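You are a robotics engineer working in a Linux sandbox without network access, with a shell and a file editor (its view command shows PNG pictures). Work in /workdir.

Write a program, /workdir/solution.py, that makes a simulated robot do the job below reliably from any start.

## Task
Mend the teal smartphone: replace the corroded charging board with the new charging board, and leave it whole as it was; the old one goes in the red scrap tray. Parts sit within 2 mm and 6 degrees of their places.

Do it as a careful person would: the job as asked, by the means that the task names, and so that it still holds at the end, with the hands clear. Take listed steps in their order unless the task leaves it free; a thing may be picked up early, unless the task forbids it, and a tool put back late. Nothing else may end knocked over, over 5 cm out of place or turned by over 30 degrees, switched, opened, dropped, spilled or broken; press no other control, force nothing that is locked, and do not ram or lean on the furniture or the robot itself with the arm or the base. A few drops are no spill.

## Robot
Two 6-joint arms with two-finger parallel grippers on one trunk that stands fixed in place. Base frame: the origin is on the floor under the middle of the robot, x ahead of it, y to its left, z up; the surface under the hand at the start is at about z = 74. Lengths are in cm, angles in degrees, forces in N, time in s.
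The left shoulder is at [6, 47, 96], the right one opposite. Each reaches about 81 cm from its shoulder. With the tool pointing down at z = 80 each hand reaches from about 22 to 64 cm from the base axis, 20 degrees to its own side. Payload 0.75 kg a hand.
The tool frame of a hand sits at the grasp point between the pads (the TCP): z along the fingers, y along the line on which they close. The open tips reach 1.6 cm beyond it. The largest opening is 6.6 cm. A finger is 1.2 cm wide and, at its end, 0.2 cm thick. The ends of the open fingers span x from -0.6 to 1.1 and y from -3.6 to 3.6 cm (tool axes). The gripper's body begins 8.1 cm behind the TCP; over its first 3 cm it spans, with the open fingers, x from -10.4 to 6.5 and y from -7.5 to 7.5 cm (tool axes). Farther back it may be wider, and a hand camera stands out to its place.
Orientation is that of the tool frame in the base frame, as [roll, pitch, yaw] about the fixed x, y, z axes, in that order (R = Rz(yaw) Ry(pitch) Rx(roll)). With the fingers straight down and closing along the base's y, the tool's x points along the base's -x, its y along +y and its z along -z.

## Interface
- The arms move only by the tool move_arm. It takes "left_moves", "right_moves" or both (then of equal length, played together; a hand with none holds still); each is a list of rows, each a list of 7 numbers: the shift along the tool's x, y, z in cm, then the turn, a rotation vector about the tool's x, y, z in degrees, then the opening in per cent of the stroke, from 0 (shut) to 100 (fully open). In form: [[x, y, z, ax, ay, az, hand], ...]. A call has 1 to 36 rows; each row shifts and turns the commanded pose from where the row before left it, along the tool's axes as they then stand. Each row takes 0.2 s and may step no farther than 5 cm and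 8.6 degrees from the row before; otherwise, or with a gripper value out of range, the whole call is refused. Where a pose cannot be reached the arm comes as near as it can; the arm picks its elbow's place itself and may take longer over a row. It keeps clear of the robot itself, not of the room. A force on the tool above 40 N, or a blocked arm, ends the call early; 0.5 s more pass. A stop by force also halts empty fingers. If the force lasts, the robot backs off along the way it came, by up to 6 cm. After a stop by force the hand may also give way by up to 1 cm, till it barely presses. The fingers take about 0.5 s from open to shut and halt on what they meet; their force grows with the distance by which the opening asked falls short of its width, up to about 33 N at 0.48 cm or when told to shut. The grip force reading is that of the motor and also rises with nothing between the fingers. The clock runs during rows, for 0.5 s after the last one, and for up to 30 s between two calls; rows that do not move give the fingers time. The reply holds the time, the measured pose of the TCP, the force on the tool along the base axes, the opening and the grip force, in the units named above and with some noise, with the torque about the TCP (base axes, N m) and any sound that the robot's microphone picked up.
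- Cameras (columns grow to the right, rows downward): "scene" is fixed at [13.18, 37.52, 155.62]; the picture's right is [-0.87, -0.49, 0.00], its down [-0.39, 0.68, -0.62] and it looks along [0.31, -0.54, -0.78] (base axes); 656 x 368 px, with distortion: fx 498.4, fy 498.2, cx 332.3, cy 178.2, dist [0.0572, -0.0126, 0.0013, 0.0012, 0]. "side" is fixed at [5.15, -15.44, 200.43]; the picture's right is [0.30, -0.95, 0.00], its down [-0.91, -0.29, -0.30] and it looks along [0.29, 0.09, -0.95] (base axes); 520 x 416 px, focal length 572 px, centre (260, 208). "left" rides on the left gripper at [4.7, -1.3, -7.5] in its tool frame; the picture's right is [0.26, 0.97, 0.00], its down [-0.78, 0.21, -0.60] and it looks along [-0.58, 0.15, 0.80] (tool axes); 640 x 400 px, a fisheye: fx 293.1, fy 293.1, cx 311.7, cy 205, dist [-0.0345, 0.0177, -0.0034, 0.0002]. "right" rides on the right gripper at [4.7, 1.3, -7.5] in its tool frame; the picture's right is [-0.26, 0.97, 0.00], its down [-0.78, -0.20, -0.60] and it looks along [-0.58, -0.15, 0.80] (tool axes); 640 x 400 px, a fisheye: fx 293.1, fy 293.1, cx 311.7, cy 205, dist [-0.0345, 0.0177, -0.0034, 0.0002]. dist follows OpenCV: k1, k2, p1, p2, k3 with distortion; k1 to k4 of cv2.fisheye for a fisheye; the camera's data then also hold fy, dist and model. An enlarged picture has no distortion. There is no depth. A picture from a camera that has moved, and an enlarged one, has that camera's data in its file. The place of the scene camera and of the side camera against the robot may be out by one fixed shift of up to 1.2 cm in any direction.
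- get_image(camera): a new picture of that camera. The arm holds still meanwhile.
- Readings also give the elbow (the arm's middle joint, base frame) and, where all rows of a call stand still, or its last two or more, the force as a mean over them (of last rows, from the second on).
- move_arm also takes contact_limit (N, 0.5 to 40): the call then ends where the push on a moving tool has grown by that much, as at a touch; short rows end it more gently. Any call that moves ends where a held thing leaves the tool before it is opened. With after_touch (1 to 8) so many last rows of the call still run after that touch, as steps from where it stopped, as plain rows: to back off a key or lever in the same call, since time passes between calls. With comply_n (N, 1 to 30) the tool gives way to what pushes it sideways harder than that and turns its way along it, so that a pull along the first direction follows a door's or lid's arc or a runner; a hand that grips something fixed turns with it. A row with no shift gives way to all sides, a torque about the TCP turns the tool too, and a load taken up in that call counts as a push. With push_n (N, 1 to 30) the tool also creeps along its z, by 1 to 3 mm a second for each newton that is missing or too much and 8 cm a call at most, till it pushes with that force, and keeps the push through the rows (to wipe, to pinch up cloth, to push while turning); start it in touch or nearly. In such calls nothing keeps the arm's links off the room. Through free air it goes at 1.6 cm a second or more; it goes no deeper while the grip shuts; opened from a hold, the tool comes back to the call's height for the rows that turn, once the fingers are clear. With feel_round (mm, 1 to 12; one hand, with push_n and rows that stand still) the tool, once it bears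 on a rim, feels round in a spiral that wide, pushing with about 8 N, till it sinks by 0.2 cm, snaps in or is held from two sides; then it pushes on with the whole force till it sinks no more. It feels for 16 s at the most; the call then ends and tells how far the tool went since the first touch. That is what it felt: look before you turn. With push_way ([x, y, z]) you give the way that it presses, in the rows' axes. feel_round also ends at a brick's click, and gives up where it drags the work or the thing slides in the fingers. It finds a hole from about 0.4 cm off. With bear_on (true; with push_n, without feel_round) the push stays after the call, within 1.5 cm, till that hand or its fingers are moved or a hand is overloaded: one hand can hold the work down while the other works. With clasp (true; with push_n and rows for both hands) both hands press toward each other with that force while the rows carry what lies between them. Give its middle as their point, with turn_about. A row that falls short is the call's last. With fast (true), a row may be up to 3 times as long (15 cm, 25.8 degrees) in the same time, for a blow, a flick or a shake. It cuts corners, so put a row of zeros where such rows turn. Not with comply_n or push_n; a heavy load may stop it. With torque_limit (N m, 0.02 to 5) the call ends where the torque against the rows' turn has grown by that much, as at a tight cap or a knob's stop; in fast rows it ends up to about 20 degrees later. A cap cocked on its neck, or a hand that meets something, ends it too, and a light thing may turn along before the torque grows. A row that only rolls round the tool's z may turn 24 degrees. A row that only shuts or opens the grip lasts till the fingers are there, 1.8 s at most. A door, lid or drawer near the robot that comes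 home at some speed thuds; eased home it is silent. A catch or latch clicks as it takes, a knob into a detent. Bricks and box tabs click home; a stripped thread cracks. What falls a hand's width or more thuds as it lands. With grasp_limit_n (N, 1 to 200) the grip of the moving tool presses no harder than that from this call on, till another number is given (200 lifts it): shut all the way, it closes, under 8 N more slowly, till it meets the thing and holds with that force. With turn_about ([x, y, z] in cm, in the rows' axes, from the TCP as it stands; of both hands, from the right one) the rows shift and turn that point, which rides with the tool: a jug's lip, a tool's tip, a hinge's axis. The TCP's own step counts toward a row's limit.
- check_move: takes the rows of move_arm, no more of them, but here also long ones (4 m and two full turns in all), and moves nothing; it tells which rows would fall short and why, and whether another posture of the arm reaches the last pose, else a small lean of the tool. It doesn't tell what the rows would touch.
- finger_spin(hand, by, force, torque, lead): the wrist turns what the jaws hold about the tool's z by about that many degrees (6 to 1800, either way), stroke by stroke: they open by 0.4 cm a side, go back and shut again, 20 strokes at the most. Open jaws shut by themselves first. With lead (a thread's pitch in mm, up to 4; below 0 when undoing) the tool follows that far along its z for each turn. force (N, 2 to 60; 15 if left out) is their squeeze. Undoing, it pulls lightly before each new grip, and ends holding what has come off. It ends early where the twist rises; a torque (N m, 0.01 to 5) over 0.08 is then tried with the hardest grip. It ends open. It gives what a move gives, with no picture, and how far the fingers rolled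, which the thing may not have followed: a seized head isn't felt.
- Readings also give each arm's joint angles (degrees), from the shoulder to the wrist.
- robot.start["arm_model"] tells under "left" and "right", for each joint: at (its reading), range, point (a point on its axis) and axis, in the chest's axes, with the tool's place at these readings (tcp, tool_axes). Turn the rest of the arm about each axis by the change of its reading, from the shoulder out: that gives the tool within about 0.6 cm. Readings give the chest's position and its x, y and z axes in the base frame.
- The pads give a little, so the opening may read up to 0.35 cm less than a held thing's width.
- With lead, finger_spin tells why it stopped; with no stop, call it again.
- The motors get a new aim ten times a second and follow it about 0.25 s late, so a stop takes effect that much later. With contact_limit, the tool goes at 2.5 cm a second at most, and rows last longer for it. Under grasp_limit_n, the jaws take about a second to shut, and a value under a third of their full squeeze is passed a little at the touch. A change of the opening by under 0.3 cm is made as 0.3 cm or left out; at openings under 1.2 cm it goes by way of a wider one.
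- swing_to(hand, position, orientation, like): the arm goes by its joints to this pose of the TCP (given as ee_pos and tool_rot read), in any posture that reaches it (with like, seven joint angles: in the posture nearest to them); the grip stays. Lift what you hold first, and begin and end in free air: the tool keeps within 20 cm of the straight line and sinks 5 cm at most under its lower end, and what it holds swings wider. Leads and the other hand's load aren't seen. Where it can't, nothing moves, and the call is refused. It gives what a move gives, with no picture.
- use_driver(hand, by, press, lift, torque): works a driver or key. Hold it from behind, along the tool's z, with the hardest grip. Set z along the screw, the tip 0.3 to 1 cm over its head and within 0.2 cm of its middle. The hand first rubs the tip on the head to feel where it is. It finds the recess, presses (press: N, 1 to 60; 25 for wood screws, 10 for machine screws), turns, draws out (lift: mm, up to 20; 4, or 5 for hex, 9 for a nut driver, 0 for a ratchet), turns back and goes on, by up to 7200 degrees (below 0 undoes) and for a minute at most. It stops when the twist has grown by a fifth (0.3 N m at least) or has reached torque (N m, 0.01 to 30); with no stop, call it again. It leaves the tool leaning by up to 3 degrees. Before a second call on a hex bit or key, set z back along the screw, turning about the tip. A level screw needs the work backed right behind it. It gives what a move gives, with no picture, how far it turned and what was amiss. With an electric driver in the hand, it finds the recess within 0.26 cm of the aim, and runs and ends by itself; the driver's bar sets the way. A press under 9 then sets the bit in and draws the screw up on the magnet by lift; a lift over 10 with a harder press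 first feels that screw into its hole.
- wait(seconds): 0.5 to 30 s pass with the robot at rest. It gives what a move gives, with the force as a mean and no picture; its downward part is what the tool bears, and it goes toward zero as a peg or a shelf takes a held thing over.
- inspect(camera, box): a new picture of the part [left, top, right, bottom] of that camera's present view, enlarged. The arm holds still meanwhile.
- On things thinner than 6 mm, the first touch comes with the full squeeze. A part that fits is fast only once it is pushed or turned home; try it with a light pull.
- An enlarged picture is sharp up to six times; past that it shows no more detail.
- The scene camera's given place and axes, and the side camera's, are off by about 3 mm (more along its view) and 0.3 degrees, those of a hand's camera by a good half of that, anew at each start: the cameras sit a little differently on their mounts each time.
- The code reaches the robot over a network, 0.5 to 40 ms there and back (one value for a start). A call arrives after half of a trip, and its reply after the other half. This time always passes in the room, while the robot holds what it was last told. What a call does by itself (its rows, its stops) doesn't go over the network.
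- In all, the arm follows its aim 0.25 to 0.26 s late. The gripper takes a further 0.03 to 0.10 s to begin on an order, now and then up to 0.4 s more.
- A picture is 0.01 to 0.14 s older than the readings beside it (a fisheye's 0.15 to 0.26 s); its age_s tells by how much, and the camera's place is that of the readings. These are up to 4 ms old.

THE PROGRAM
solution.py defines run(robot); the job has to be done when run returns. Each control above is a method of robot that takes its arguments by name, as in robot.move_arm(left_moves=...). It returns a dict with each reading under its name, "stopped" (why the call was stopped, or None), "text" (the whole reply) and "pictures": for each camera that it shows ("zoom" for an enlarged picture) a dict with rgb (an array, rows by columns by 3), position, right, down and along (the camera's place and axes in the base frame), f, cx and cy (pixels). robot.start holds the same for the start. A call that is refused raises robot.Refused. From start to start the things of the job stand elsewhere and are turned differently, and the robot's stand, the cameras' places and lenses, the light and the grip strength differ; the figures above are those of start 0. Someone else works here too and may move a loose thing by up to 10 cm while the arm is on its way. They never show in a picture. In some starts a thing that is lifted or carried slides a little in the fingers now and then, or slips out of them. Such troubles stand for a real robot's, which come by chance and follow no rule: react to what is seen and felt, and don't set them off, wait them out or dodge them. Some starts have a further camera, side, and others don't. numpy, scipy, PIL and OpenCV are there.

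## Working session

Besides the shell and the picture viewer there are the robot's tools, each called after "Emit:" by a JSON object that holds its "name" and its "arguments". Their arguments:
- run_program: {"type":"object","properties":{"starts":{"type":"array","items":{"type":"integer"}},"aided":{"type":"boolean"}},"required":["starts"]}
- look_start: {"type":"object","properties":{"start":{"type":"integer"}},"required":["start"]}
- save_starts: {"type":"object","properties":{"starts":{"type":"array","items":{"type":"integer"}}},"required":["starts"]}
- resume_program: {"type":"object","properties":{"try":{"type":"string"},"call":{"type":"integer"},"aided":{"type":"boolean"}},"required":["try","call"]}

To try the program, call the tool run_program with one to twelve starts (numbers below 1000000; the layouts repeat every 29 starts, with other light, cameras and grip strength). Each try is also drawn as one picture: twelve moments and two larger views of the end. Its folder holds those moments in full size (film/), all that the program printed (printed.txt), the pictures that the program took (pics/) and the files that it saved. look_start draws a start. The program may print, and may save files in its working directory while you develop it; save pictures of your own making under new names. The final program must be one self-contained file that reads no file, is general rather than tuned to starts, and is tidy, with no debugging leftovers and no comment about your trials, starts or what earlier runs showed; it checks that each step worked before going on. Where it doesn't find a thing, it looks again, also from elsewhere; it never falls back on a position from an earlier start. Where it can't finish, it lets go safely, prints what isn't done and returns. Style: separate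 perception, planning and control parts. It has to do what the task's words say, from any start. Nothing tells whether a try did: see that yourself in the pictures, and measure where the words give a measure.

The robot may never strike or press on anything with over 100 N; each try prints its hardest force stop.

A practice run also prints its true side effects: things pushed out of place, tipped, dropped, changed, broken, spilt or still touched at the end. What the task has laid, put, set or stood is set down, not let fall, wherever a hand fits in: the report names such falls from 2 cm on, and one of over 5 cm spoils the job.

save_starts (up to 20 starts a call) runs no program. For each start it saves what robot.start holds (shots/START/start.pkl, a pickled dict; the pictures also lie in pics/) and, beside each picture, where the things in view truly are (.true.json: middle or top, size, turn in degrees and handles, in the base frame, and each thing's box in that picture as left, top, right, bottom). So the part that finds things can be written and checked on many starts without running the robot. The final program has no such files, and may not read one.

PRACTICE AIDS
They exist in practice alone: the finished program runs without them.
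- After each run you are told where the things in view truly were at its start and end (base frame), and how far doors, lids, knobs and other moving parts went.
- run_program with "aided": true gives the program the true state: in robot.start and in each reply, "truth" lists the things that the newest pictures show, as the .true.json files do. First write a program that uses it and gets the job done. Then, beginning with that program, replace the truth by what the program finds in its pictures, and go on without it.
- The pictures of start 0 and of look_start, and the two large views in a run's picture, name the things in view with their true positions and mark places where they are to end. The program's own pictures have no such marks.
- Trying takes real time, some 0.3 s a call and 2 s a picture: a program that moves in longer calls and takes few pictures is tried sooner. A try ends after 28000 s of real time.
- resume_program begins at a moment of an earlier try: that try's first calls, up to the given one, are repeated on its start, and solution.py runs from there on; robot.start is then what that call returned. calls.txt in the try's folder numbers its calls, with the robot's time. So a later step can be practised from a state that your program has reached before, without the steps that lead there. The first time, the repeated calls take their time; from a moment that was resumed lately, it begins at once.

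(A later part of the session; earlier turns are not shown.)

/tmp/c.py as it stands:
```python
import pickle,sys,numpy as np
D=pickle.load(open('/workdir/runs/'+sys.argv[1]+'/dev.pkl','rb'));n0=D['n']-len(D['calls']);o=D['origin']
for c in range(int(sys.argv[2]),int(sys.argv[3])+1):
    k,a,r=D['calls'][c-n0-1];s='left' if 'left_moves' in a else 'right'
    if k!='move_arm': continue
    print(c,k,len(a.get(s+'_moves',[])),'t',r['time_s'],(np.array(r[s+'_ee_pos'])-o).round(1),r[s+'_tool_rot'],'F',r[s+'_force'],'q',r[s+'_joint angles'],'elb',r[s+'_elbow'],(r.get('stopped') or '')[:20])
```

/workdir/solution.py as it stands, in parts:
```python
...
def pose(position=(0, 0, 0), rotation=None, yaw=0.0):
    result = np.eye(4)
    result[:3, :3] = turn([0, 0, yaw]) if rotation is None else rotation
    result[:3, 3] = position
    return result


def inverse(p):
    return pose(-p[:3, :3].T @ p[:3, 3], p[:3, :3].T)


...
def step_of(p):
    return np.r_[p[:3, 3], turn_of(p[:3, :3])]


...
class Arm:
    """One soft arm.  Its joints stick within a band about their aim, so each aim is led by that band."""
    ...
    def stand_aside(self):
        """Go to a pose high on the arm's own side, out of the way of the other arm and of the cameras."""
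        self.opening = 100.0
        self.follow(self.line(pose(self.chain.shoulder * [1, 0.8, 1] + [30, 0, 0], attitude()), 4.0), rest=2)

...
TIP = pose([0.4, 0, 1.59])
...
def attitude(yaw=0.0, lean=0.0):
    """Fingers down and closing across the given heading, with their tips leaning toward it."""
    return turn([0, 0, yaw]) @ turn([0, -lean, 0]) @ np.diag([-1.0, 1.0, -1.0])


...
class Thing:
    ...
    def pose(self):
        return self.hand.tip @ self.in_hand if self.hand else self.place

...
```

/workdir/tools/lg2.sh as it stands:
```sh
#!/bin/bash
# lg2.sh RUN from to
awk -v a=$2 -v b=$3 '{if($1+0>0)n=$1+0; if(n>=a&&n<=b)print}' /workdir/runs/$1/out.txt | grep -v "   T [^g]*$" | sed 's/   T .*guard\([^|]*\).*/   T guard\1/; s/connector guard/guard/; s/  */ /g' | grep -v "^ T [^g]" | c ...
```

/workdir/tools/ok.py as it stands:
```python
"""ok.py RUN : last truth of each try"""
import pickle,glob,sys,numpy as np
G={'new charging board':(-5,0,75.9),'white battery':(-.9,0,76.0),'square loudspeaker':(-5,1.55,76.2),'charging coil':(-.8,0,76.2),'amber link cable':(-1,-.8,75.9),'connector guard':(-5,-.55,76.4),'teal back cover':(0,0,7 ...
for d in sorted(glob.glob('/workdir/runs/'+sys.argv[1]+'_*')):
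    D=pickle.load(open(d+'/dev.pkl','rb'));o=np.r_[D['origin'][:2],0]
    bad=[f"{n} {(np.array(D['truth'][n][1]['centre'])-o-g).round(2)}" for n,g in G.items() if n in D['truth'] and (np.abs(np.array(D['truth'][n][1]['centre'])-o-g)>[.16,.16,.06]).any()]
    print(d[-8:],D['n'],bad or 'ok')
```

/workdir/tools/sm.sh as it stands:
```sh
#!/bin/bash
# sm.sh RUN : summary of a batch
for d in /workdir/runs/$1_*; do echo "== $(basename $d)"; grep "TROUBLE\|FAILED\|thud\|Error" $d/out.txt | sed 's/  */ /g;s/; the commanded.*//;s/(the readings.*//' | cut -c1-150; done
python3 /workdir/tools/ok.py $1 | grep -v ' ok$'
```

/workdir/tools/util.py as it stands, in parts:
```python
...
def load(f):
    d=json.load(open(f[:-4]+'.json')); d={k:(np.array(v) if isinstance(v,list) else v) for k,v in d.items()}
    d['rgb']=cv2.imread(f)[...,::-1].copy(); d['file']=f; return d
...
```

Emit:
{"name": "run_program", "arguments": {"starts": [2091,2092,2093,2094,2095,2096,2097,2098,2099,2100,2101,2102], "aided": true}}

```text
start 2091: the program ran to its end; ended at 740 s after 629 calls; force stops 0; side effects: none; picture: runs/067_start2091/film.png
truly, at the start (base frame, cm): new charging board middle [43.0, 3.0, 75.3], turned -90.0 degrees; smartphone frame middle [48.8, -9.5, 76.0], turned -90.0 degrees; teal back cover middle [48.8, -9.5, 76.3], turned -90.0 degrees; scrap top [53.5, 4.5, 74.4], turned -90.0 degrees; red scrap tray middle [53.5, 4.5, 75.1], turned -90.0 degrees; display module middle [45.5, -36.2, 75.3], turned -90.0 degrees; earpiece capsule middle [45.5, -42.3, 75.3], turned -90.0 degrees; round loudspeaker middle [56.0, -36.2, 75.4], turned -90.0 degrees; white torch lamp middle [45.5, -47.0, 75.4], turned -90.0 degrees; grey chassis middle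 [58.0, -44.0, 75.7], turned -90.0 degrees
truly, at the end (base frame, cm): new charging board middle [43.8, -9.5, 75.9], turned -90.0 degrees; white battery middle [47.9, -9.5, 76.0], turned -90.0 degrees; square loudspeaker middle [43.8, -7.9, 76.2], turned -90.0 degrees; charging coil middle [48.0, -9.4, 76.2], turned -90.0 degrees; smartphone frame middle [48.8, -9.5, 76.0], turned -90.0 degrees; amber link cable middle [47.8, -10.3, 75.9], turned -90.0 degrees; connector guard middle [43.8, -10.1, 76.4], turned -90.0 degrees; teal back cover middle [48.8, -9.5, 76.3], turned -90.0 degrees; corroded charging board middle [54.9, 6.2, 74.6], turned -120.0 degrees; scrap top [53.5, 4.4, 74.4], turned -90.0 degrees; display module middle [45.5, -36.2, 75.3], turned -90.0 degrees; earpiece capsule middle [45.5, -42.3, 75.3], turned -90.0 degrees; white torch lamp middle [45.5, -47.0, 75.4], turned -90.0 degrees; rubber keypad middle [45.5, -53.0, 75.4], turned -90.0 degrees; round loudspeaker middle [56.0, -36.2, 75.4], turned -90.0 degrees; grey chassis middle [58.0, -44.0, 75.7], turned -90.0 degrees

start 2092: the program ran to its end; ended at 677 s after 580 calls; force stops 0; side effects: none; picture: runs/067_start2092/film.png
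truly, at the start (base frame, cm): new charging board middle [38.0, 8.0, 75.3], turned -90.0 degrees; smartphone frame middle [43.8, -4.5, 76.0], turned -90.0 degrees; teal back cover middle [43.8, -4.5, 76.3], turned -90.0 degrees; scrap top [30.1, 4.9, 74.4], turned 100.0 degrees; red scrap tray middle [30.1, 4.9, 75.1], turned 100.0 degrees; display module middle [40.5, -31.2, 75.3], turned -90.0 degrees; round loudspeaker middle [51.0, -31.2, 75.4], turned -90.0 degrees; earpiece capsule middle [40.5, -37.3, 75.3], turned -90.0 degrees; white torch lamp middle [40.5, -42.0, 75.4], turned -90.0 degrees; grey chassis middle [53.0, -39.0, 75.7], turned -90.0 degrees; smartphone leaflet middle [70.7, -6.4, 87.3], turned -85.0 degrees; rubber keypad middle [40.5, -48.0, 75.4], turned -90.0 degrees; front housing middle [53.0, -48.0, 75.6], turned -90.0 degrees
truly, at the end (base frame, cm): new charging board middle [38.8, -4.5, 75.9], turned -90.0 degrees; smartphone frame middle [43.8, -4.5, 76.0], turned -90.0 degrees; teal back cover middle [43.8, -4.5, 76.3], turned -90.0 degrees; corroded charging board middle [30.3, 4.9, 74.6], turned -94.0 degrees; scrap top [30.1, 4.9, 74.4], turned 100.0 degrees; earpiece capsule middle [40.5, -37.3, 75.3], turned -90.0 degrees; white torch lamp middle [40.5, -42.0, 75.4], turned -90.0 degrees; display module middle [40.5, -31.2, 75.3], turned -90.0 degrees; rubber keypad middle [40.5, -48.0, 75.4], turned -90.0 degrees; round loudspeaker middle [51.0, -31.2, 75.4], turned -90.0 degrees; grey chassis middle [53.0, -39.0, 75.7], turned -90.0 degrees; front housing middle [53.0, -48.0, 75.6], turned -90.0 degrees; red scrap tray middle [30.1, 4.9, 75.1], turned 100.0 degrees; green main board middle [53.0, -68.0, 75.3], turned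 -90.0 degrees

start 2093: the program ran to its end; ended at 966 s after 810 calls; force stops 0; side effects: none; picture: runs/067_start2093/film.png
truly, at the start (base frame, cm): new charging board middle [43.0, 8.0, 75.3], turned -90.0 degrees; smartphone frame middle [48.8, -4.5, 76.0], turned -90.0 degrees; teal back cover middle [48.8, -4.5, 76.3], turned -90.0 degrees; scrap top [53.5, 9.5, 74.4], turned -90.0 degrees; red scrap tray middle [53.5, 9.5, 75.1], turned -90.0 degrees; display module middle [45.5, -31.2, 75.3], turned -90.0 degrees; earpiece capsule middle [45.5, -37.3, 75.3], turned -90.0 degrees; round loudspeaker middle [56.0, -31.2, 75.4], turned -90.0 degrees; white torch lamp middle [45.5, -42.0, 75.4], turned -90.0 degrees; smartphone leaflet middle [73.9, -4.7, 87.3], turned -88.0 degrees; grey chassis middle [58.0, -39.0, 75.7], turned -90.0 degrees
truly, at the end (base frame, cm): new charging board middle [43.8, -4.5, 75.9], turned -90.0 degrees; square loudspeaker middle [43.8, -3.0, 76.2], turned -90.0 degrees; charging coil middle [48.0, -4.5, 76.2], turned -90.0 degrees; smartphone frame middle [48.8, -4.5, 76.0], turned -90.0 degrees; amber link cable middle [47.8, -5.3, 75.9], turned -89.0 degrees; teal back cover middle [48.8, -4.5, 76.3], turned -90.0 degrees; corroded charging board middle [54.9, 11.3, 74.6], turned -120.0 degrees; scrap top [53.5, 9.5, 74.4], turned -90.0 degrees; earpiece capsule middle [45.5, -37.3, 75.3], turned -90.0 degrees; white torch lamp middle [45.5, -42.0, 75.4], turned -90.0 degrees; display module middle [45.5, -31.2, 75.3], turned -90.0 degrees; rubber keypad middle [45.5, -48.0, 75.4], turned -90.0 degrees; round loudspeaker middle [56.0, -31.2, 75.4], turned -90.0 degrees; grey chassis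 middle [58.0, -39.0, 75.7], turned -90.0 degrees; front housing middle [58.0, -48.0, 75.6], turned -90.0 degrees; red scrap tray middle [53.5, 9.5, 75.1], turned -90.0 degrees
Trying again: the right arm stopped in row 15 (right hand): the held thing left the tool; the commanded pose is now the measured one.
Trying again: the right arm stopped in row 3 (right hand): the held thing left the tool; the commanded pose is now the measured one.
Trying again: the fingers did not close well on the link cable.
Trying again: the fingers do not come down beside the link cable.
Trying again: the fingers did not close well on the link cable.
Trying again: the fingers do not come down beside the link cable.
Trying again: the link cable is not where it was.
Trying again: the back cover is not where it was.

start 2094: the program ran to its end; ended at 655 s after 594 calls; force stops 0; side effects: none; picture: runs/067_start2094/film.png
truly, at the start (base frame, cm): new charging board middle [43.0, 18.0, 75.3], turned -90.0 degrees; smartphone frame middle [48.8, 5.5, 76.0], turned -90.0 degrees; teal back cover middle [48.8, 5.5, 76.3], turned -90.0 degrees; scrap top [53.5, 19.5, 74.4], turned -90.0 degrees; display module middle [45.5, -21.2, 75.3], turned -90.0 degrees; red scrap tray middle [53.5, 19.5, 75.1], turned -90.0 degrees; earpiece capsule middle [45.5, -27.3, 75.3], turned -90.0 degrees; round loudspeaker middle [56.0, -21.2, 75.4], turned -90.0 degrees; white torch lamp middle [45.5, -32.0, 75.4], turned -90.0 degrees; grey chassis middle [58.0, -29.0, 75.7], turned -90.0 degrees; rubber keypad middle [45.5, -38.0, 75.4], turned -90.0 degrees; smartphone leaflet middle [74.3, 4.4, 87.3], turned -89.0 degrees
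truly, at the end (base frame, cm): new charging board middle [43.8, 5.5, 75.9], turned -90.0 degrees; white battery middle [47.9, 5.5, 76.0], turned -90.0 degrees; square loudspeaker middle [43.8, 7.1, 76.2], turned -90.0 degrees; charging coil middle [48.0, 5.5, 76.2], turned -90.0 degrees; smartphone frame middle [48.8, 5.5, 76.0], turned -90.0 degrees; amber link cable middle [47.8, 4.7, 75.9], turned -91.0 degrees; connector guard middle [43.8, 5.0, 76.4], turned -90.0 degrees; teal back cover middle [48.8, 5.5, 76.3], turned -90.0 degrees; corroded charging board middle [53.3, 19.5, 74.6], turned -90.0 degrees; scrap top [53.5, 19.5, 74.4], turned -90.0 degrees; rubber keypad middle [45.5, -38.0, 75.4], turned -90.0 degrees; white torch lamp middle [45.5, -32.0, 75.4], turned -90.0 degrees; earpiece capsule middle [45.5, -27.3, 75.3], turned -90.0 degrees; display module middle [45.5, -21.2, 75.3], turned -90.0 degrees; front housing middle [58.0, -38.0, 75.6], turned -90.0 degrees; grey chassis middle [58.0, -29.0, 75.7], turned -90.0 degrees

start 2095: the program ran to its end; ended at 759 s after 658 calls; force stops 0; side effects: none; picture: runs/067_start2095/film.png
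truly, at the start (base frame, cm): new charging board middle [38.0, 8.0, 75.3], turned -90.0 degrees; smartphone frame middle [43.8, -4.5, 76.0], turned -90.0 degrees; teal back cover middle [43.8, -4.5, 76.3], turned -90.0 degrees; scrap top [48.5, 9.5, 74.4], turned -90.0 degrees; red scrap tray middle [48.5, 9.5, 75.1], turned -90.0 degrees; display module middle [40.5, -31.2, 75.3], turned -90.0 degrees; earpiece capsule middle [40.5, -37.3, 75.3], turned -90.0 degrees; round loudspeaker middle [51.0, -31.2, 75.4], turned -90.0 degrees; white torch lamp middle [40.5, -42.0, 75.4], turned -90.0 degrees; grey chassis middle [53.0, -39.0, 75.7], turned -90.0 degrees
truly, at the end (base frame, cm): new charging board middle [38.8, -4.5, 75.9], turned -90.0 degrees; white battery middle [42.9, -4.5, 76.0], turned -90.0 degrees; square loudspeaker middle [38.8, -3.0, 76.2], turned -90.0 degrees; charging coil middle [43.0, -4.5, 76.2], turned -90.0 degrees; smartphone frame middle [43.8, -4.5, 76.0], turned -90.0 degrees; amber link cable middle [42.8, -5.3, 75.9], turned -90.0 degrees; connector guard middle [38.8, -5.1, 76.4], turned -90.0 degrees; teal back cover middle [43.8, -4.5, 76.3], turned -90.0 degrees; corroded charging board middle [47.6, 10.5, 74.6], turned -89.0 degrees; scrap top [48.5, 9.6, 74.4], turned -90.0 degrees; earpiece capsule middle [40.5, -37.3, 75.3], turned -90.0 degrees; white torch lamp middle [40.5, -42.0, 75.4], turned -90.0 degrees; display module middle [40.5, -31.2, 75.3], turned -90.0 degrees; rubber keypad middle [40.5, -48.0, 75.4], turned -90.0 degrees; grey chassis middle [53.0, -39.0, 75.7], turned -90.0 degrees; round loudspeaker middle [51.0, -31.2, 75.4], turned -90.0 degrees

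start 2096: the program ran to its end; ended at 663 s after 584 calls; force stops 0; side effects: none; picture: runs/067_start2096/film.png
truly, at the start (base frame, cm): new charging board middle [43.0, -2.0, 75.3], turned -90.0 degrees; smartphone frame middle [48.8, -14.5, 76.0], turned -90.0 degrees; teal back cover middle [48.8, -14.5, 76.3], turned -90.0 degrees; scrap top [53.5, -0.5, 74.4], turned -90.0 degrees; red scrap tray middle [53.5, -0.5, 75.1], turned -90.0 degrees; display module middle [45.5, -41.2, 75.3], turned -90.0 degrees; earpiece capsule middle [45.5, -47.3, 75.3], turned -90.0 degrees; round loudspeaker middle [56.0, -41.2, 75.4], turned -90.0 degrees; smartphone leaflet middle [72.3, -15.0, 87.3], turned -93.0 degrees
truly, at the end (base frame, cm): new charging board middle [43.8, -14.5, 75.9], turned -90.0 degrees; smartphone frame middle [48.8, -14.5, 76.0], turned -90.0 degrees; teal back cover middle [48.8, -14.5, 76.3], turned -90.0 degrees; scrap top [53.5, -0.5, 74.4], turned -90.0 degrees; display module middle [45.5, -41.2, 75.3], turned -90.0 degrees; earpiece capsule middle [45.5, -47.3, 75.3], turned -90.0 degrees; round loudspeaker middle [56.0, -41.2, 75.4], turned -90.0 degrees; rubber keypad middle [45.5, -58.0, 75.4], turned -90.0 degrees; grey chassis middle [58.0, -49.0, 75.7], turned -90.0 degrees; front housing middle [58.0, -58.0, 75.6], turned -90.0 degrees; smartphone leaflet middle [72.3, -15.0, 87.3], turned -93.0 degrees

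start 2097: the program ran to its end; ended at 982 s after 868 calls; force stops 1, the hardest at 40 N; side effects: none; picture: runs/067_start2097/film.png
truly, at the start (base frame, cm): new charging board middle [43.0, 8.0, 75.3], turned -90.0 degrees; smartphone frame middle [48.8, -4.5, 76.0], turned -90.0 degrees; teal back cover middle [48.8, -4.5, 76.3], turned -90.0 degrees; scrap top [53.5, 9.5, 74.4], turned -90.0 degrees; display module middle [45.5, -31.2, 75.3], turned -90.0 degrees; earpiece capsule middle [45.5, -37.3, 75.3], turned -90.0 degrees; red scrap tray middle [53.5, 9.5, 75.1], turned -90.0 degrees; round loudspeaker middle [56.0, -31.2, 75.4], turned -90.0 degrees; white torch lamp middle [45.5, -42.0, 75.4], turned -90.0 degrees; grey chassis middle [58.0, -39.0, 75.7], turned -90.0 degrees; rubber keypad middle [45.5, -48.0, 75.4], turned -90.0 degrees; smartphone leaflet middle [74.7, -10.3, 87.3], turned -85.0 degrees; front housing middle [58.0, -48.0, 75.6], turned -90.0 degrees
truly, at the end (base frame, cm): new charging board middle [43.8, -4.5, 75.9], turned -90.0 degrees; white battery middle [47.9, -4.5, 76.0], turned -90.0 degrees; square loudspeaker middle [43.9, -2.9, 76.2], turned -90.0 degrees; charging coil middle [48.0, -4.5, 76.2], turned -90.0 degrees; smartphone frame middle [48.8, -4.5, 76.0], turned -90.0 degrees; amber link cable middle [47.8, -5.3, 75.9], turned -90.0 degrees; teal back cover middle [48.8, -4.5, 76.3], turned -90.0 degrees; corroded charging board middle [52.0, 11.5, 74.6], turned -90.0 degrees; scrap top [53.5, 9.5, 74.4], turned -90.0 degrees; earpiece capsule middle [45.5, -37.3, 75.3], turned -90.0 degrees; white torch lamp middle [45.5, -42.0, 75.4], turned -90.0 degrees; display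 module middle [45.5, -31.2, 75.3], turned -90.0 degrees; rubber keypad middle [45.5, -48.0, 75.4], turned -90.0 degrees; round loudspeaker middle [56.0, -31.2, 75.4], turned -90.0 degrees; grey chassis middle [58.0, -39.0, 75.7], turned -90.0 degrees; front housing middle [58.0, -48.0, 75.6], turned -90.0 degrees
Trying again: the back cover did not snap home.
Trying again: the back cover did not drop into its seat.
Trying again: the back cover did not drop into its seat.

start 2098: the program ran to its end; ended at 789 s after 690 calls; force stops 0; side effects: none; picture: runs/067_start2098/film.png
truly, at the start (base frame, cm): new charging board middle [43.0, 8.0, 75.3], turned -90.0 degrees; smartphone frame middle [48.8, -4.5, 76.0], turned -90.0 degrees; teal back cover middle [48.8, -4.5, 76.3], turned -90.0 degrees; scrap top [53.5, 9.5, 74.4], turned -90.0 degrees; display module middle [45.5, -31.2, 75.3], turned -90.0 degrees; round loudspeaker middle [56.0, -31.2, 75.4], turned -90.0 degrees; earpiece capsule middle [45.5, -37.3, 75.3], turned -90.0 degrees; red scrap tray middle [53.5, 9.5, 75.1], turned -90.0 degrees; white torch lamp middle [45.5, -42.0, 75.4], turned -90.0 degrees; grey chassis middle [58.0, -39.0, 75.7], turned -90.0 degrees; smartphone leaflet middle [76.4, -7.0, 87.3], turned -95.0 degrees; rubber keypad middle [45.5, -48.0, 75.4], turned -90.0 degrees; front housing middle [58.0, -48.0, 75.6], turned -90.0 degrees
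truly, at the end (base frame, cm): new charging board middle [43.8, -4.5, 75.9], turned -90.0 degrees; white battery middle [47.9, -4.5, 76.0], turned -90.0 degrees; charging coil middle [48.0, -4.6, 76.2], turned -90.0 degrees; smartphone frame middle [48.8, -4.5, 76.0], turned -90.0 degrees; amber link cable middle [47.8, -5.3, 75.9], turned -90.0 degrees; connector guard middle [43.8, -5.1, 76.4], turned -89.0 degrees; teal back cover middle [48.8, -4.5, 76.3], turned -90.0 degrees; scrap top [53.5, 9.5, 74.4], turned -90.0 degrees; earpiece capsule middle [45.5, -37.3, 75.3], turned -90.0 degrees; white torch lamp middle [45.5, -42.0, 75.4], turned -90.0 degrees; display module middle [45.5, -31.2, 75.3], turned -90.0 degrees; rubber keypad middle [45.5, -48.0, 75.4], turned -90.0 degrees; round loudspeaker middle [56.0, -31.2, 75.4], turned -90.0 degrees; grey chassis middle [58.0, -39.0, 75.7], turned -90.0 degrees; front housing middle [58.0, -48.0, 75.6], turned -90.0 degrees; red scrap tray middle [53.5, 9.5, 75.1], turned -90.0 degrees

start 2099: the program ran to its end; ended at 644 s after 494 calls; force stops 0; side effects: none; picture: runs/067_start2099/film.png
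truly, at the start (base frame, cm): new charging board middle [43.0, 8.0, 75.3], turned -90.0 degrees; smartphone frame middle [48.8, -4.5, 76.0], turned -90.0 degrees; teal back cover middle [48.8, -4.5, 76.3], turned -90.0 degrees; scrap top [52.9, 8.0, 74.4], turned 126.0 degrees; display module middle [45.5, -31.2, 75.3], turned -90.0 degrees; earpiece capsule middle [45.5, -37.3, 75.3], turned -90.0 degrees; red scrap tray middle [52.9, 8.0, 75.1], turned 126.0 degrees; round loudspeaker middle [56.0, -31.2, 75.4], turned -90.0 degrees; white torch lamp middle [45.5, -42.0, 75.4], turned -90.0 degrees
truly, at the end (base frame, cm): new charging board middle [43.8, -4.5, 75.9], turned -89.0 degrees; white battery middle [47.9, -4.5, 76.0], turned -90.0 degrees; square loudspeaker middle [43.7, -2.9, 76.2], turned -90.0 degrees; charging coil middle [37.0, -16.1, 74.3], turned -89.0 degrees; smartphone frame middle [48.8, -4.5, 76.0], turned -90.0 degrees; amber link cable middle [47.8, -5.3, 75.9], turned -90.0 degrees; connector guard middle [17.7, 0.6, 74.2], turned 0.0 degrees; teal back cover middle [32.1, -8.1, 74.5], turned -90.0 degrees; corroded charging board middle [53.1, 9.2, 74.6], turned -150.0 degrees; scrap top [52.9, 8.0, 74.4], turned 126.0 degrees; earpiece capsule middle [45.5, -37.3, 75.3], turned -90.0 degrees; white torch lamp middle [45.5, -42.0, 75.4], turned -90.0 degrees; display module middle [45.5, -31.2, 75.3], turned -90.0 degrees; rubber keypad middle [45.5, -48.0, 75.4], turned -90.0 degrees; round loudspeaker middle [56.0, -31.2, 75.4], turned -90.0 degrees; grey chassis middle [58.0, -39.0, 75.7], turned -90.0 degrees
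Trying again: the connector guard is not where it was.
Trying again: the left arm stopped short of a pose out of its reach.
Trying again: the left arm stopped short of a pose out of its reach.
Trying again: the left arm stopped short of a pose out of its reach.
Trying again: the left arm stopped short of a pose out of its reach.
Trying again: the left arm stopped short of a pose out of its reach.
FAILED Trouble('the left arm stopped short of a pose out of its reach')

start 2100: the program ran to its end; ended at 887 s after 713 calls; force stops 0; side effects: none; picture: runs/067_start2100/film.png
truly, at the start (base frame, cm): new charging board middle [43.0, 18.0, 75.3], turned -90.0 degrees; smartphone frame middle [48.8, 5.5, 76.0], turned -90.0 degrees; teal back cover middle [48.8, 5.5, 76.3], turned -90.0 degrees; scrap top [53.5, 19.5, 74.4], turned -90.0 degrees; red scrap tray middle [53.5, 19.5, 75.1], turned -90.0 degrees; display module middle [45.5, -21.2, 75.3], turned -90.0 degrees; earpiece capsule middle [45.5, -27.3, 75.3], turned -90.0 degrees; white torch lamp middle [45.5, -32.0, 75.4], turned -90.0 degrees; round loudspeaker middle [56.0, -21.2, 75.4], turned -90.0 degrees; smartphone leaflet middle [70.3, 3.8, 87.3], turned -91.0 degrees
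truly, at the end (base frame, cm): new charging board middle [43.8, 5.5, 75.9], turned -90.0 degrees; white battery middle [47.9, 5.5, 76.0], turned -90.0 degrees; square loudspeaker middle [43.8, 7.0, 76.2], turned -90.0 degrees; charging coil middle [48.0, 5.5, 76.2], turned -90.0 degrees; smartphone frame middle [48.8, 5.5, 76.0], turned -90.0 degrees; amber link cable middle [47.9, 4.7, 75.9], turned -90.0 degrees; connector guard middle [43.8, 4.9, 76.4], turned -90.0 degrees; teal back cover middle [48.8, 5.5, 76.3], turned -91.0 degrees; corroded charging board middle [53.5, 19.4, 74.6], turned -90.0 degrees; scrap top [53.6, 19.5, 74.4], turned -89.0 degrees; rubber keypad middle [45.5, -38.0, 75.4], turned -90.0 degrees; white torch lamp middle [45.5, -32.0, 75.4], turned -90.0 degrees; earpiece capsule middle [45.5, -27.3, 75.3], turned -90.0 degrees; display module middle [45.5, -21.2, 75.3], turned -90.0 degrees; front housing middle [58.0, -38.0, 75.6], turned -90.0 degrees; grey chassis middle [58.0, -29.0, 75.7], turned -90.0 degrees
Trying again: the left arm stopped in row 6 (left hand): the held thing left the tool; the commanded pose is now the measured one.
Trying again: the left arm stopped in row 16 (left hand): the held thing left the tool; the commanded pose is now the measured one.
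Trying again: the back cover did not drop into its seat.

start 2101: the program ran to its end; ended at 669 s after 593 calls; force stops 0; side effects: none; picture: runs/067_start2101/film.png
truly, at the start (base frame, cm): new charging board middle [38.0, 13.0, 75.3], turned -90.0 degrees; smartphone frame middle [43.8, 0.5, 76.0], turned -90.0 degrees; teal back cover middle [43.8, 0.5, 76.3], turned -90.0 degrees; scrap top [28.0, 9.1, 74.4], turned 33.0 degrees; display module middle [40.5, -26.2, 75.3], turned -90.0 degrees; red scrap tray middle [28.0, 9.1, 75.1], turned 33.0 degrees; round loudspeaker middle [51.0, -26.2, 75.4], turned -90.0 degrees; earpiece capsule middle [40.5, -32.3, 75.3], turned -90.0 degrees; white torch lamp middle [40.5, -37.0, 75.4], turned -90.0 degrees; grey chassis middle [53.0, -34.0, 75.7], turned -90.0 degrees; smartphone leaflet middle [71.2, -6.0, 87.3], turned -84.0 degrees; rubber keypad middle [40.5, -43.0, 75.4], turned -90.0 degrees
truly, at the end (base frame, cm): new charging board middle [38.8, 0.5, 75.9], turned -90.0 degrees; white battery middle [42.9, 0.5, 76.0], turned -90.0 degrees; square loudspeaker middle [38.8, 2.0, 76.2], turned -90.0 degrees; charging coil middle [43.0, 0.6, 76.2], turned -90.0 degrees; smartphone frame middle [43.8, 0.5, 76.0], turned -90.0 degrees; amber link cable middle [42.8, -0.3, 75.9], turned -90.0 degrees; connector guard middle [38.8, -0.1, 76.4], turned -90.0 degrees; teal back cover middle [43.8, 0.5, 76.3], turned -90.0 degrees; corroded charging board middle [27.9, 9.1, 74.6], turned -120.0 degrees; scrap top [28.0, 9.1, 74.4], turned 33.0 degrees; white torch lamp middle [40.5, -37.0, 75.4], turned -90.0 degrees; rubber keypad middle [40.5, -43.0, 75.4], turned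 -90.0 degrees; earpiece capsule middle [40.5, -32.3, 75.3], turned -90.0 degrees; display module middle [40.5, -26.2, 75.3], turned -90.0 degrees; grey chassis middle [53.0, -34.0, 75.7], turned -90.0 degrees; front housing middle [53.0, -43.0, 75.6], turned -90.0 degrees

start 2102: the program ran to its end; ended at 717 s after 632 calls; force stops 0; side effects: none; picture: runs/067_start2102/film.png
truly, at the start (base frame, cm): new charging board middle [38.0, 18.0, 75.3], turned -90.0 degrees; smartphone frame middle [43.8, 5.5, 76.0], turned -90.0 degrees; teal back cover middle [43.8, 5.5, 76.3], turned -90.0 degrees; scrap top [48.5, 19.5, 74.4], turned -90.0 degrees; display module middle [40.5, -21.2, 75.3], turned -90.0 degrees; earpiece capsule middle [40.5, -27.3, 75.3], turned -90.0 degrees; round loudspeaker middle [51.0, -21.2, 75.4], turned -90.0 degrees; red scrap tray middle [48.5, 19.5, 75.1], turned -90.0 degrees; white torch lamp middle [40.5, -32.0, 75.4], turned -90.0 degrees; grey chassis middle [53.0, -29.0, 75.7], turned -90.0 degrees; rubber keypad middle [40.5, -38.0, 75.4], turned -90.0 degrees; smartphone leaflet middle [71.1, 0.5, 87.3], turned -92.0 degrees; front housing middle [53.0, -38.0, 75.6], turned -90.0 degrees
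truly, at the end (base frame, cm): new charging board middle [38.8, 5.5, 75.9], turned -90.0 degrees; white battery middle [42.9, 5.5, 76.0], turned -90.0 degrees; square loudspeaker middle [38.7, 7.1, 76.2], turned -90.0 degrees; charging coil middle [43.0, 5.5, 76.2], turned -89.0 degrees; smartphone frame middle [43.8, 5.5, 76.0], turned -90.0 degrees; amber link cable middle [42.9, 4.7, 75.9], turned -90.0 degrees; connector guard middle [38.8, 4.9, 76.4], turned -90.0 degrees; teal back cover middle [43.8, 5.5, 76.3], turned -90.0 degrees; corroded charging board middle [48.3, 19.7, 74.6], turned -90.0 degrees; scrap top [48.5, 19.5, 74.4], turned -90.0 degrees; rubber keypad middle [40.5, -38.0, 75.4], turned -90.0 degrees; white torch lamp middle [40.5, -32.0, 75.4], turned -90.0 degrees; earpiece capsule middle [40.5, -27.3, 75.3], turned -90.0 degrees; display module middle [40.5, -21.2, 75.3], turned -90.0 degrees; front housing middle [53.0, -38.0, 75.6], turned -90.0 degrees; grey chassis middle [53.0, -29.0, 75.7], turned -90.0 degrees
```

```bash
cd /workdir; tools/sm.sh 067; grep -n "=====" runs/067_start2099/out.txt | tail -4; tools/lg2.sh 067_start2099 425 500 | cut -c1-200 | head -70
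```

```text
== 067_start2091
== 067_start2092
== 067_start2093
160 TROUBLE the right arm stopped in row 15 (right hand): the held thing left the tool
187 TROUBLE the right arm stopped in row 3 (right hand): the held thing left the tool
376 TROUBLE the fingers did not close well on the link cable
411 TROUBLE the fingers do not come down beside the link cable
432 TROUBLE the fingers did not close well on the link cable
467 TROUBLE the fingers do not come down beside the link cable
475 TROUBLE the link cable is not where it was
741 TROUBLE the back cover is not where it was
== 067_start2094
== 067_start2095
== 067_start2096
== 067_start2097
646 TROUBLE the back cover did not snap home
721 TROUBLE the back cover did not drop into its seat
770 TROUBLE the back cover did not drop into its seat
== 067_start2098
== 067_start2099
450 TROUBLE the connector guard is not where it was
481 TROUBLE the left arm stopped short of a pose out of its reach
483 TROUBLE the left arm stopped short of a pose out of its reach
485 TROUBLE the left arm stopped short of a pose out of its reach
487 TROUBLE the left arm stopped short of a pose out of its reach
489 TROUBLE the left arm stopped short of a pose out of its reach
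491 TROUBLE the left arm stopped short of a pose out of its reach
FAILED ents)
== 067_start2100
222 TROUBLE the left arm stopped in row 6 (left hand): the held thing left the tool
466 TROUBLE the left arm stopped in row 16 (left hand): the held thing left the tool
652 TROUBLE the back cover did not drop into its seat
== 067_start2101
== 067_start2102
tart2099 494 ['charging coil [-11.  -11.6  -1.9]', 'connector guard [-26.1    5.65  -2.2 ]', 'teal back cover [-16.7  -3.6  -1.8]']
130:===== 9 fit the link cable call 302 real 699 cpu 52
152:===== 10 fit the battery call 355 real 803 cpu 56
168:===== 11 fit the loudspeaker call 396 real 886 cpu 59
186:===== 12 fit the connector guard call 446 real 993 cpu 63
431 seat loudspeaker [ 0.06 0.01 0.04 -0.05 0.06 -0.23] ~ [0.02 0.12 0.33]
436 seat loudspeaker [ 0.05 0.01 0.04 -0.03 0.07 -0.12] ~ [-0. 0.02 0.12] ~ [0.01 0.02 0.13]
443 side 180.0 1 [-0.03 0.02 0. ] 0.09 0.01
446 side 90.0 2 [-0.06 0.04 0. ] 0.12 0.01
446 check loudspeaker True 0.0 ~ [-0.05 0.03 0.03]
===== 12 fit the guard call 446 real 993 cpu 63
450 resembles guard 0.02
450 close up 0.0 [-24.65 8.38 -2.2 ] yaw 120.0 0.0
450 TROUBLE the guard is not where it was
464 search guard 0.59 [-30.79 5.36 -0.4 ] None 0.39 [-32.16 4.69 -1.21] 160.05 0.03
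466 search guard 0.25 [-31.77 6.03 -1.2 ] None 0.39 [-32.15 4.69 -1.21] 160.0 0.03
466 search guard 0.25 [-31.77 6.03 -1.2 ] 90 0.24 [-31.35 5.36 -0.4 ] 0.85 0.69
468 search guard 0.24 [-31.77 4.67 -1.2 ] None 0.4 [-32.16 4.69 -1.21] 159.95 0.02
468 search guard 0.24 [-31.77 4.67 -1.2 ] 53 0.45 [-30.74 5.35 -0.49] 2.85 0.5
478 search guard 0.66 [-31.22 4.92 -0.4 ] None 0.88 [-31.47 5.14 -1.21] 89.59 0.16
478 search guard 0.66 [-31.22 4.92 -0.4 ] 0 0.29 [-31.36 5.29 -1.2 ] -0.19 0.7
478 search guard 0.66 [-31.22 4.92 -0.4 ] 53 0.34 [-31.43 5.24 -0.59] -87.29 1.38
478 search guard 0.66 [-31.22 4.92 -0.4 ] 53 0.23 [-31.25 5.38 -0.49] -88.75 1.17
481 TROUBLE the left arm stopped short of a pose out of its reach
483 TROUBLE the left arm stopped short of a pose out of its reach
485 TROUBLE the left arm stopped short of a pose out of its reach
487 TROUBLE the left arm stopped short of a pose out of its reach
489 TROUBLE the left arm stopped short of a pose out of its reach
491 TROUBLE the left arm stopped short of a pose out of its reach
FAILED ents)
 File "solution.py", line 2246, in install
 self.bring(part, self.hands, [self.bench.seat(part)])
 ~~~~~~~~~~^^^^^^^^^^^^^^^^^^^^^^^^^^^^^^^^^^^^^^^^^^^
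 File "solution.py", line 2196, in bring
 self.take(part, takers, goals)
 ~~~~~~~~~^^^^^^^^^^^^^^^^^^^^^
 File "solution.py", line 2184, in take
 self.drag(part, *way)
 ~~~~~~~~~^^^^^^^^^^^^
 File "solution.py", line 1842, in drag
 hand.travel(raised(tip, 2.0), self.cruise())
 ~~~~~~~~~~~^^^^^^^^^^^^^^^^^^^^^^^^^^^^^^^^^
 File "solution.py", line 923, in travel
 self.go(raised(tip, floor - tip[2, 3]), pace)
 ~~~~~~~^^^^^^^^^^^^^^^^^^^^^^^^^^^^^^^^^^^^^^
 File "solution.py", line 912, in go
 self.check()
 ~~~~~~~~~~^^
 File "solution.py", line 903, in check
 raise Trouble(f"the {self.side} arm {self.arm.stopped}")
<run_path>.Trouble: the left arm stopped short of a pose out of its reach
```

```bash
cd /workdir; grep -E "spot |lies|drag" runs/067_start2099/out.txt | cut -c1-160; python3 /tmp/c.py 067_start2099 478 494 | cut -c1-260; python3 - <<'E'
import pickle
D=pickle.load(open('/workdir/runs/067_start2099/dev.pkl','rb'))
for i in (479,480,481,482):
    n,k,r=D['calls'][i]; print(i+1,n,len(k.get('left_moves',k.get('right_moves',[]))),r['text'][:900]);print()
E
```

```text
11 spot new board [-12.25   4.5   -1.16] 0.0 2
11 spot back cover [-17.    -3.5   -0.92] 0.0 1
11 spot battery [-17.     4.25  -1.14] 0.0 1
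11 spot charging coil [-12.   -11.5   -1.12] 0.0 1
11 spot link cable [-19.25  -9.75  -1.15] 0.0 1
11 spot connector guard [-21.75   3.    -1.2 ] 90.0 1
11 spot loudspeaker [-21.5    7.25  -1.05] 0.0 1
29 spot check back cover 6010 0 0
39 lies back cover [-16.95  -3.54  -1.11] 0.07 0.5
58 spot check charging coil 3012 0 1694
69 lies charging coil [-11.95 -11.65  -1.07] 0.25 0.41
88 spot check connector guard 925 0 0
98 lies connector guard [-21.73   2.89  -1.23] 89.77 0.0
117 spot check loudspeaker 637 0 0
126 lies loudspeaker [-21.31   7.12  -1.13] 0.47 0.03
145 spot check battery 3537 0 0
155 lies battery [-16.92   4.27  -1.1 ] -1.42 0.19
176 spot check link cable 2912 0 0
186 lies link cable [-19.43  -9.92  -1.  ] 0.06 0.02
204 spot check corroded board 1403 0 0
214 lies corroded board [-12.27   4.45  -1.09] -0.04 0.31
256 lies corroded board [ 4.5  13.8  -0.65] -59.85 0.51
    self.drag(part, *way)
  File "solution.py", line 1842, in drag
479 move_arm 1 t 623.9 [-24.2   8.    9.6] [178.8, 0.7, -178.5] F [-0.2, -2.6, -7.7] q [69.8, 42.9, 0.0, 64.5, -0.2, 71.3, 68.4] elb [14.49, -23.69, 113.9] 
480 move_arm 14 t 627.3 [-13.  -32.8  20.7] [179.0, -0.3, 179.8] F [1.3, 1.9, -8.1] q [17.3, -5.3, 0.0, 115.5, 1.2, 69.8, 17.0] elb [8.99, -46.11, 126.4] 
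481 move_arm 15 t 630.7 [-29.1   8.3   5.1] [-176.5, -40.8, -179.7] F [-10.4, 17.6, 3.1] q [57.5, 44.7, 0.0, 81.1, 36.6, 78.4, 43.6] elb [19.59, 25.61, 113.09] 
482 move_arm 1 t 631.4 [-29.2   8.2   5.1] [-175.8, -41.1, 179.7] F [-0.4, 1.8, -1.8] q [57.5, 44.9, 0.0, 80.8, 37.1, 78.6, 43.0] elb [19.71, 25.61, 113.11] 
483 move_arm 2 t 632.4 [-29.    7.6   5.5] [-174.8, -41.0, 179.4] F [-9.9, 17.0, 4.4] q [57.6, 44.9, 0.0, 79.9, 37.6, 78.6, 43.4] elb [19.59, 25.6, 113.01] 
484 move_arm 1 t 633.1 [-29.    7.6   5.6] [-174.8, -41.1, 179.4] F [-3.2, 4.0, -1.5] q [57.6, 44.9, 0.0, 79.8, 37.6, 78.8, 43.4] elb [19.59, 25.6, 113.01] 
485 move_arm 2 t 634.1 [-29.1   7.2   6. ] [-174.4, -41.2, 179.1] F [-10.0, 16.7, 4.3] q [57.7, 44.9, 0.0, 78.9, 37.8, 79.2, 43.7] elb [19.59, 25.48, 113.0] 
486 move_arm 1 t 634.8 [-29.1   7.2   6. ] [-174.3, -41.2, 179.1] F [-3.4, 5.9, -1.5] q [57.7, 44.9, 0.0, 78.9, 37.9, 79.2, 43.7] elb [19.59, 25.48, 113.0] 
487 move_arm 2 t 635.8 [-29.1   6.8   6.2] [-173.5, -41.1, 178.6] F [-10.3, 17.5, 3.4] q [57.9, 44.9, 0.0, 78.4, 38.2, 79.2, 43.7] elb [19.5, 25.51, 112.99] 
488 move_arm 1 t 636.5 [-29.1   6.8   6.3] [-173.6, -41.2, 178.6] F [-3.9, 6.2, -2.7] q [57.9, 44.9, 0.0, 78.3, 38.2, 79.4, 43.9] elb [19.5, 25.51, 112.99] 
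489 move_arm 2 t 637.4 [-29.    6.4   6.6] [-173.1, -41.2, 178.3] F [-10.8, 18.6, 3.4] q [58.1, 45.1, 0.0, 77.3, 38.4, 79.8, 44.2] elb [19.49, 25.41, 113.0] 
490 move_arm 1 t 638.2 [-29.    6.3   6.6] [-173.1, -41.1, 178.4] F [-3.1, 4.6, -1.6] q [58.0, 45.1, 0.0, 77.1, 38.3, 79.8, 44.4] elb [19.49, 25.41, 113.0] 
491 move_arm 2 t 639.1 [-29.    6.    6.6] [-173.2, -41.4, 178.4] F [-11.0, 18.3, 3.9] q [58.2, 45.8, 0.0, 75.9, 38.5, 80.3, 44.8] elb [19.49, 25.19, 112.59] 
492 move_arm 1 t 639.9 [-29.    5.9   6.6] [-173.2, -41.3, 178.5] F [-2.5, 5.1, -1.7] q [58.3, 45.8, 0.0, 75.7, 38.5, 80.4, 45.0] elb [19.49, 25.19, 112.59] 
493 move_arm 2 t 640.8 [-29.    5.8   8.8] [-173.4, -41.5, 178.8] F [-2.3, 2.5, -9.3] q [58.2, 43.8, 0.0, 75.1, 38.3, 82.6, 46.9] elb [19.2, 25.7, 113.5] 
494 move_arm 13 t 644.0 [-12.9  42.   20.4] [-179.2, -0.4, -179.9] F [0.1, 0.4, -10.4] q [17.1, -4.9, 0.0, 115.6, 1.0, 69.5, 16.8] elb [9.19, 45.99, 126.4] 
480 move_arm 14 time_s: 627.3
left_ee_pos: [35.65, 37.81, 96.31]
left_tool_rot: [-179.2, 0.9, -179.9]
left_force: [0.5, -0.1, 0.6]
left_mean force: [-0.07, 0.2, 0.02]
left_ft_torque: [-0.01, 0.0, -0.03]
left_finger_gap: 6.59
left_grip_force: 0.0
left_joint angles: [16.9, -6.6, 0.0, 116.4, 0.5, 69.1, 16.8]
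left_elbow: [8.39, 46.29, 126.51]
right_ee_pos: [35.76, -37.34, 96.09]
right_tool_rot: [179.0, -0.3, 179.8]
right_force: [1.3, 1.9, -8.1]
right_mean force: [1.79, 1.5, -8.14]
right_ft_torque: [0.0, -0.22, 0.0]
right_finger_gap: 6.59
right_grip_force: 0.0
right_joint angles: [17.3, -5.3, 0.0, 115.5, 1.2, 69.8, 17.0]
right_elbow: [8.99, -46.11, 126.4]
right joints allow a turn about the tool's z of: [150.0, -190.0]
chest position: [0.01, 0.0, 96.0]
chest axes: [[1.0, 0.0, 0.0], [0.0, 1.0, 0.0], [0.0, 0.0, 1.0]]

481 move_arm 15 time_s: 630.7
left_ee_pos: [19.71, 3.83, 80.52]
left_tool_rot: [-176.5, -40.8, -179.7]
left_force: [-10.4, 17.6, 3.1]
left_ft_torque: [-0.19, -0.39, 0.13]
left_finger_gap: 6.59
left_grip_force: 0.1
left_joint angles: [57.5, 44.7, 0.0, 81.1, 36.6, 78.4, 43.6]
left_elbow: [19.59, 25.61, 113.09]
left hand out of reach, approached as far as the arm can: row 14 (row 14: the arm would meet the robot's body; short by 0.9 cm and 1.0 degrees)
right_ee_pos: [35.81, -37.31, 96.23]
right_tool_rot: [178.9, -0.1, 179.8]
right_force: [3.7, 1.0, -5.7]
right_ft_torque: [0.1, -0.21, 0.0]
right_finger_gap: 6.59
right_grip_force: 0.0
right_joint angles: [17.3, -5.5, 0.0, 115.4, 1.2, 69.9, 17.0]
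right_elbow: [8.9, -46.11, 126.41]
left joints allow a turn about the tool's z of: [0.0, 0.0]
chest position: [0.01, 0.0, 96.0]
chest axes: [[1.0, 0.0, 0.0], [0.0, 1.0, 0.0], [0.0, 0.0, 1.0]]

482 move_arm 1 time_s: 631.4
left_ee_pos: [19.64, 3.7, 80.54]
left_tool_rot: [-175.8, -41.1, 179.7]
left_force: [-0.4, 1.8, -1.8]
left_ft_torque: [0.27, 0.2, -0.22]
left_finger_gap: 6.59
left_grip_force: 0.0
left_joint angles: [57.5, 44.9, 0.0, 80.8, 37.1, 78.6, 43.0]
left_elbow: [19.71, 25.61, 113.11]
right_ee_pos: [35.82, -37.31, 96.24]
right_tool_rot: [178.9, 0.0, 179.8]
right_force: [2.8, 1.1, -6.1]
right_ft_torque: [0.15, -0.17, -0.03]
right_finger_gap: 6.59
right_grip_force: 0.1
right_joint angles: [17.3, -5.5, 0.0, 115.4, 1.2, 69.9, 17.0]
right_elbow: [8.9, -46.11, 126.41]
left joints allow a turn about the tool's z of: [10.0, 0.0]
chest position: [0.01, 0.0, 96.0]
chest axes: [[1.0, 0.0, 0.0], [0.0, 1.0, 0.0], [0.0, 0.0, 1.0]]

483 move_arm 2 time_s: 632.4
left_ee_pos: [19.77, 3.1, 80.94]
left_tool_rot: [-174.8, -41.0, 179.4]
left_force: [-9.9, 17.0, 4.4]
left_ft_torque: [-0.16, -0.39, 0.12]
left_finger_gap: 6.59
left_grip_force: 0.0
left_joint angles: [57.6, 44.9, 0.0, 79.9, 37.6, 78.6, 43.4]
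left_elbow: [19.59, 25.6, 113.01]
left hand out of reach, approached as far as the arm can: row 1 (row 1: the arm would meet the robot's body; short by 1.9 cm and 3.0 degrees)
right_ee_pos: [35.83, -37.3, 96.27]
right_tool_rot: [178.9, 0.0, 179.8]
right_force: [2.9, 1.7, -4.6]
right_ft_torque: [0.06, -0.2, -0.06]
right_finger_gap: 6.59
right_grip_force: 0.0
right_joint angles: [17.3, -5.5, 0.0, 115.4, 1.2, 69.9, 17.0]
right_elbow: [8.9, -46.11, 126.41]
left joints allow a turn about the tool's z of: [0.0, 0.0]
chest position: [0.01, 0.0, 96.0]
chest axes: [[1.0, 0.0, 0.0], [0.0, 1.0, 0.0], [0.0, 0.0, 1.0]]
```

View /workdir/runs/067_start2099/film.png

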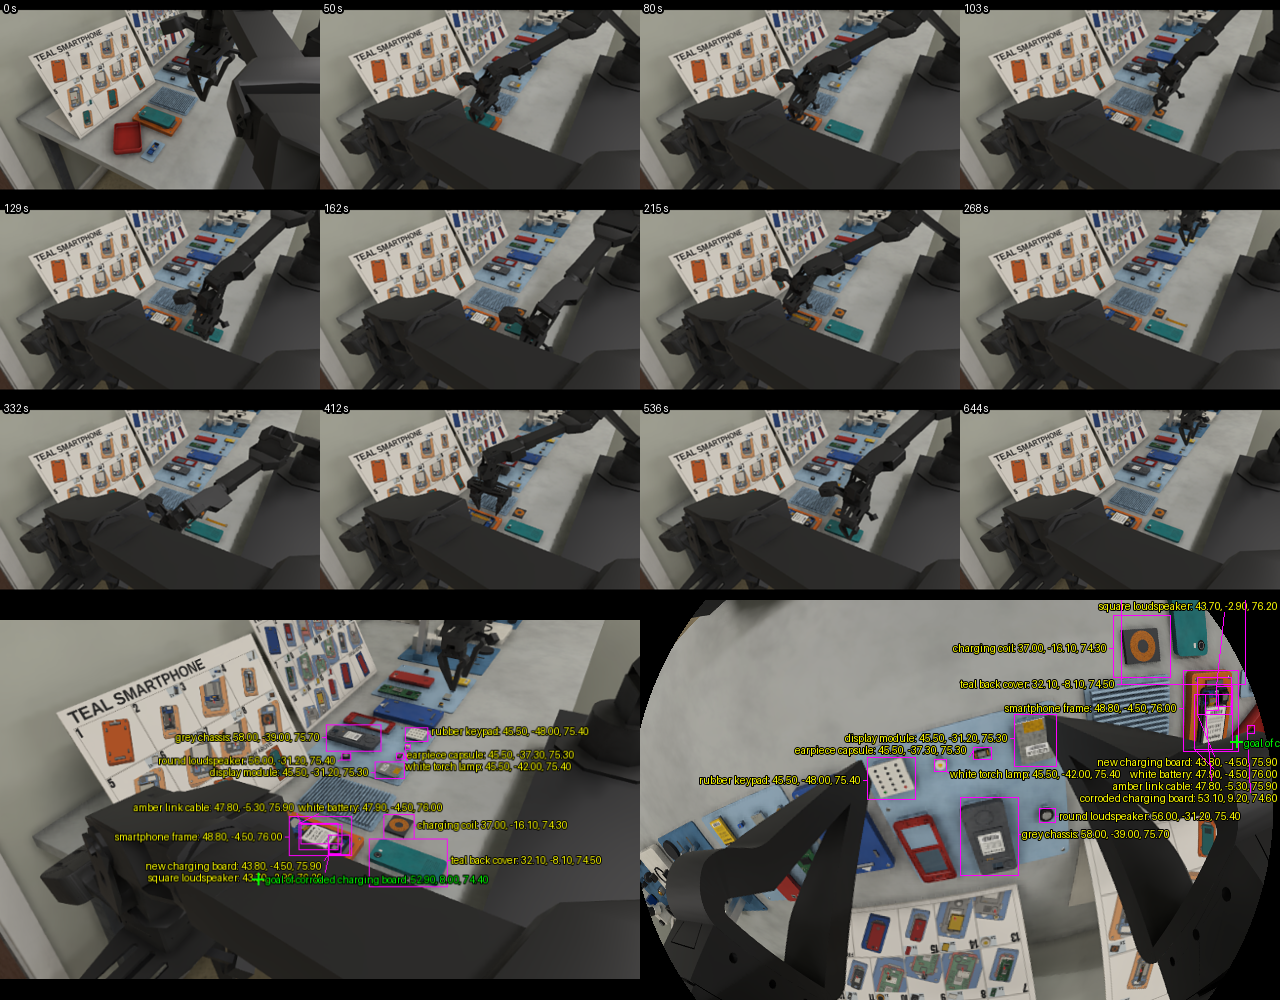

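```bash
cd /workdir; ls tools; cat > tools/probe_trunk.py <<'E'

def run(robot):
    import re,pickle
    arm=Arm(robot,'left');other=Arm(robot,'right');other.stand_aside();arm.stand_aside();out=[]
    print(arm.chain.wrist)
    for opening in (0.0,100.0):
      for z in (74.3,79.0):
        for y in ((0,8,16,24,-8) if opening==0 else (0,)):
          for yaw in (0,45,-45,90,-90):
            for lean in (0,-15,-30,-45,-60):
                if z>75 and (yaw or y not in(0,16)): continue
                tip=pose([30,y,z],attitude(yaw,lean));a=tip@inverse(TIP);b=pose([-20,0,0])@a
                rows=[[*map(float,step_of(inverse(arm.aim)@a)),opening],[*map(float,step_of(inverse(a)@b)),opening]]
                try: t=robot.check_move(left_moves=rows)['text']
                except robot.Refused as e: t=str(e)
                out.append((opening,z,y,yaw,lean,t))
    pickle.dump(out,open('probe.pkl','wb'))
    print(out[0],out[3])
E
cat src/[a-y]_*.py tools/probe_trunk.py | grep -v "# DEV" > solution.py
```

```text
cand.py
cases.py
closes.py
dev.py
drops.py
dv.py
ev2.sh
evs.py
evt.py
evu.py
ex.py
final.sh
hook_edge.py
hook_flip.py
hook_jam.py
hook_lost.py
hook_room.py
hook_tumble.py
inside.py
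lg.sh
lg2.sh
lib0.py
lib1.py
lk.py
mk.sh
mont.py
names.py
ok.py
ov.py
plans.py
plot.py
pv.py
sm.sh
srch.py
sub.py
tumb.py
tv.py
util.py
why.py
wt.py
```

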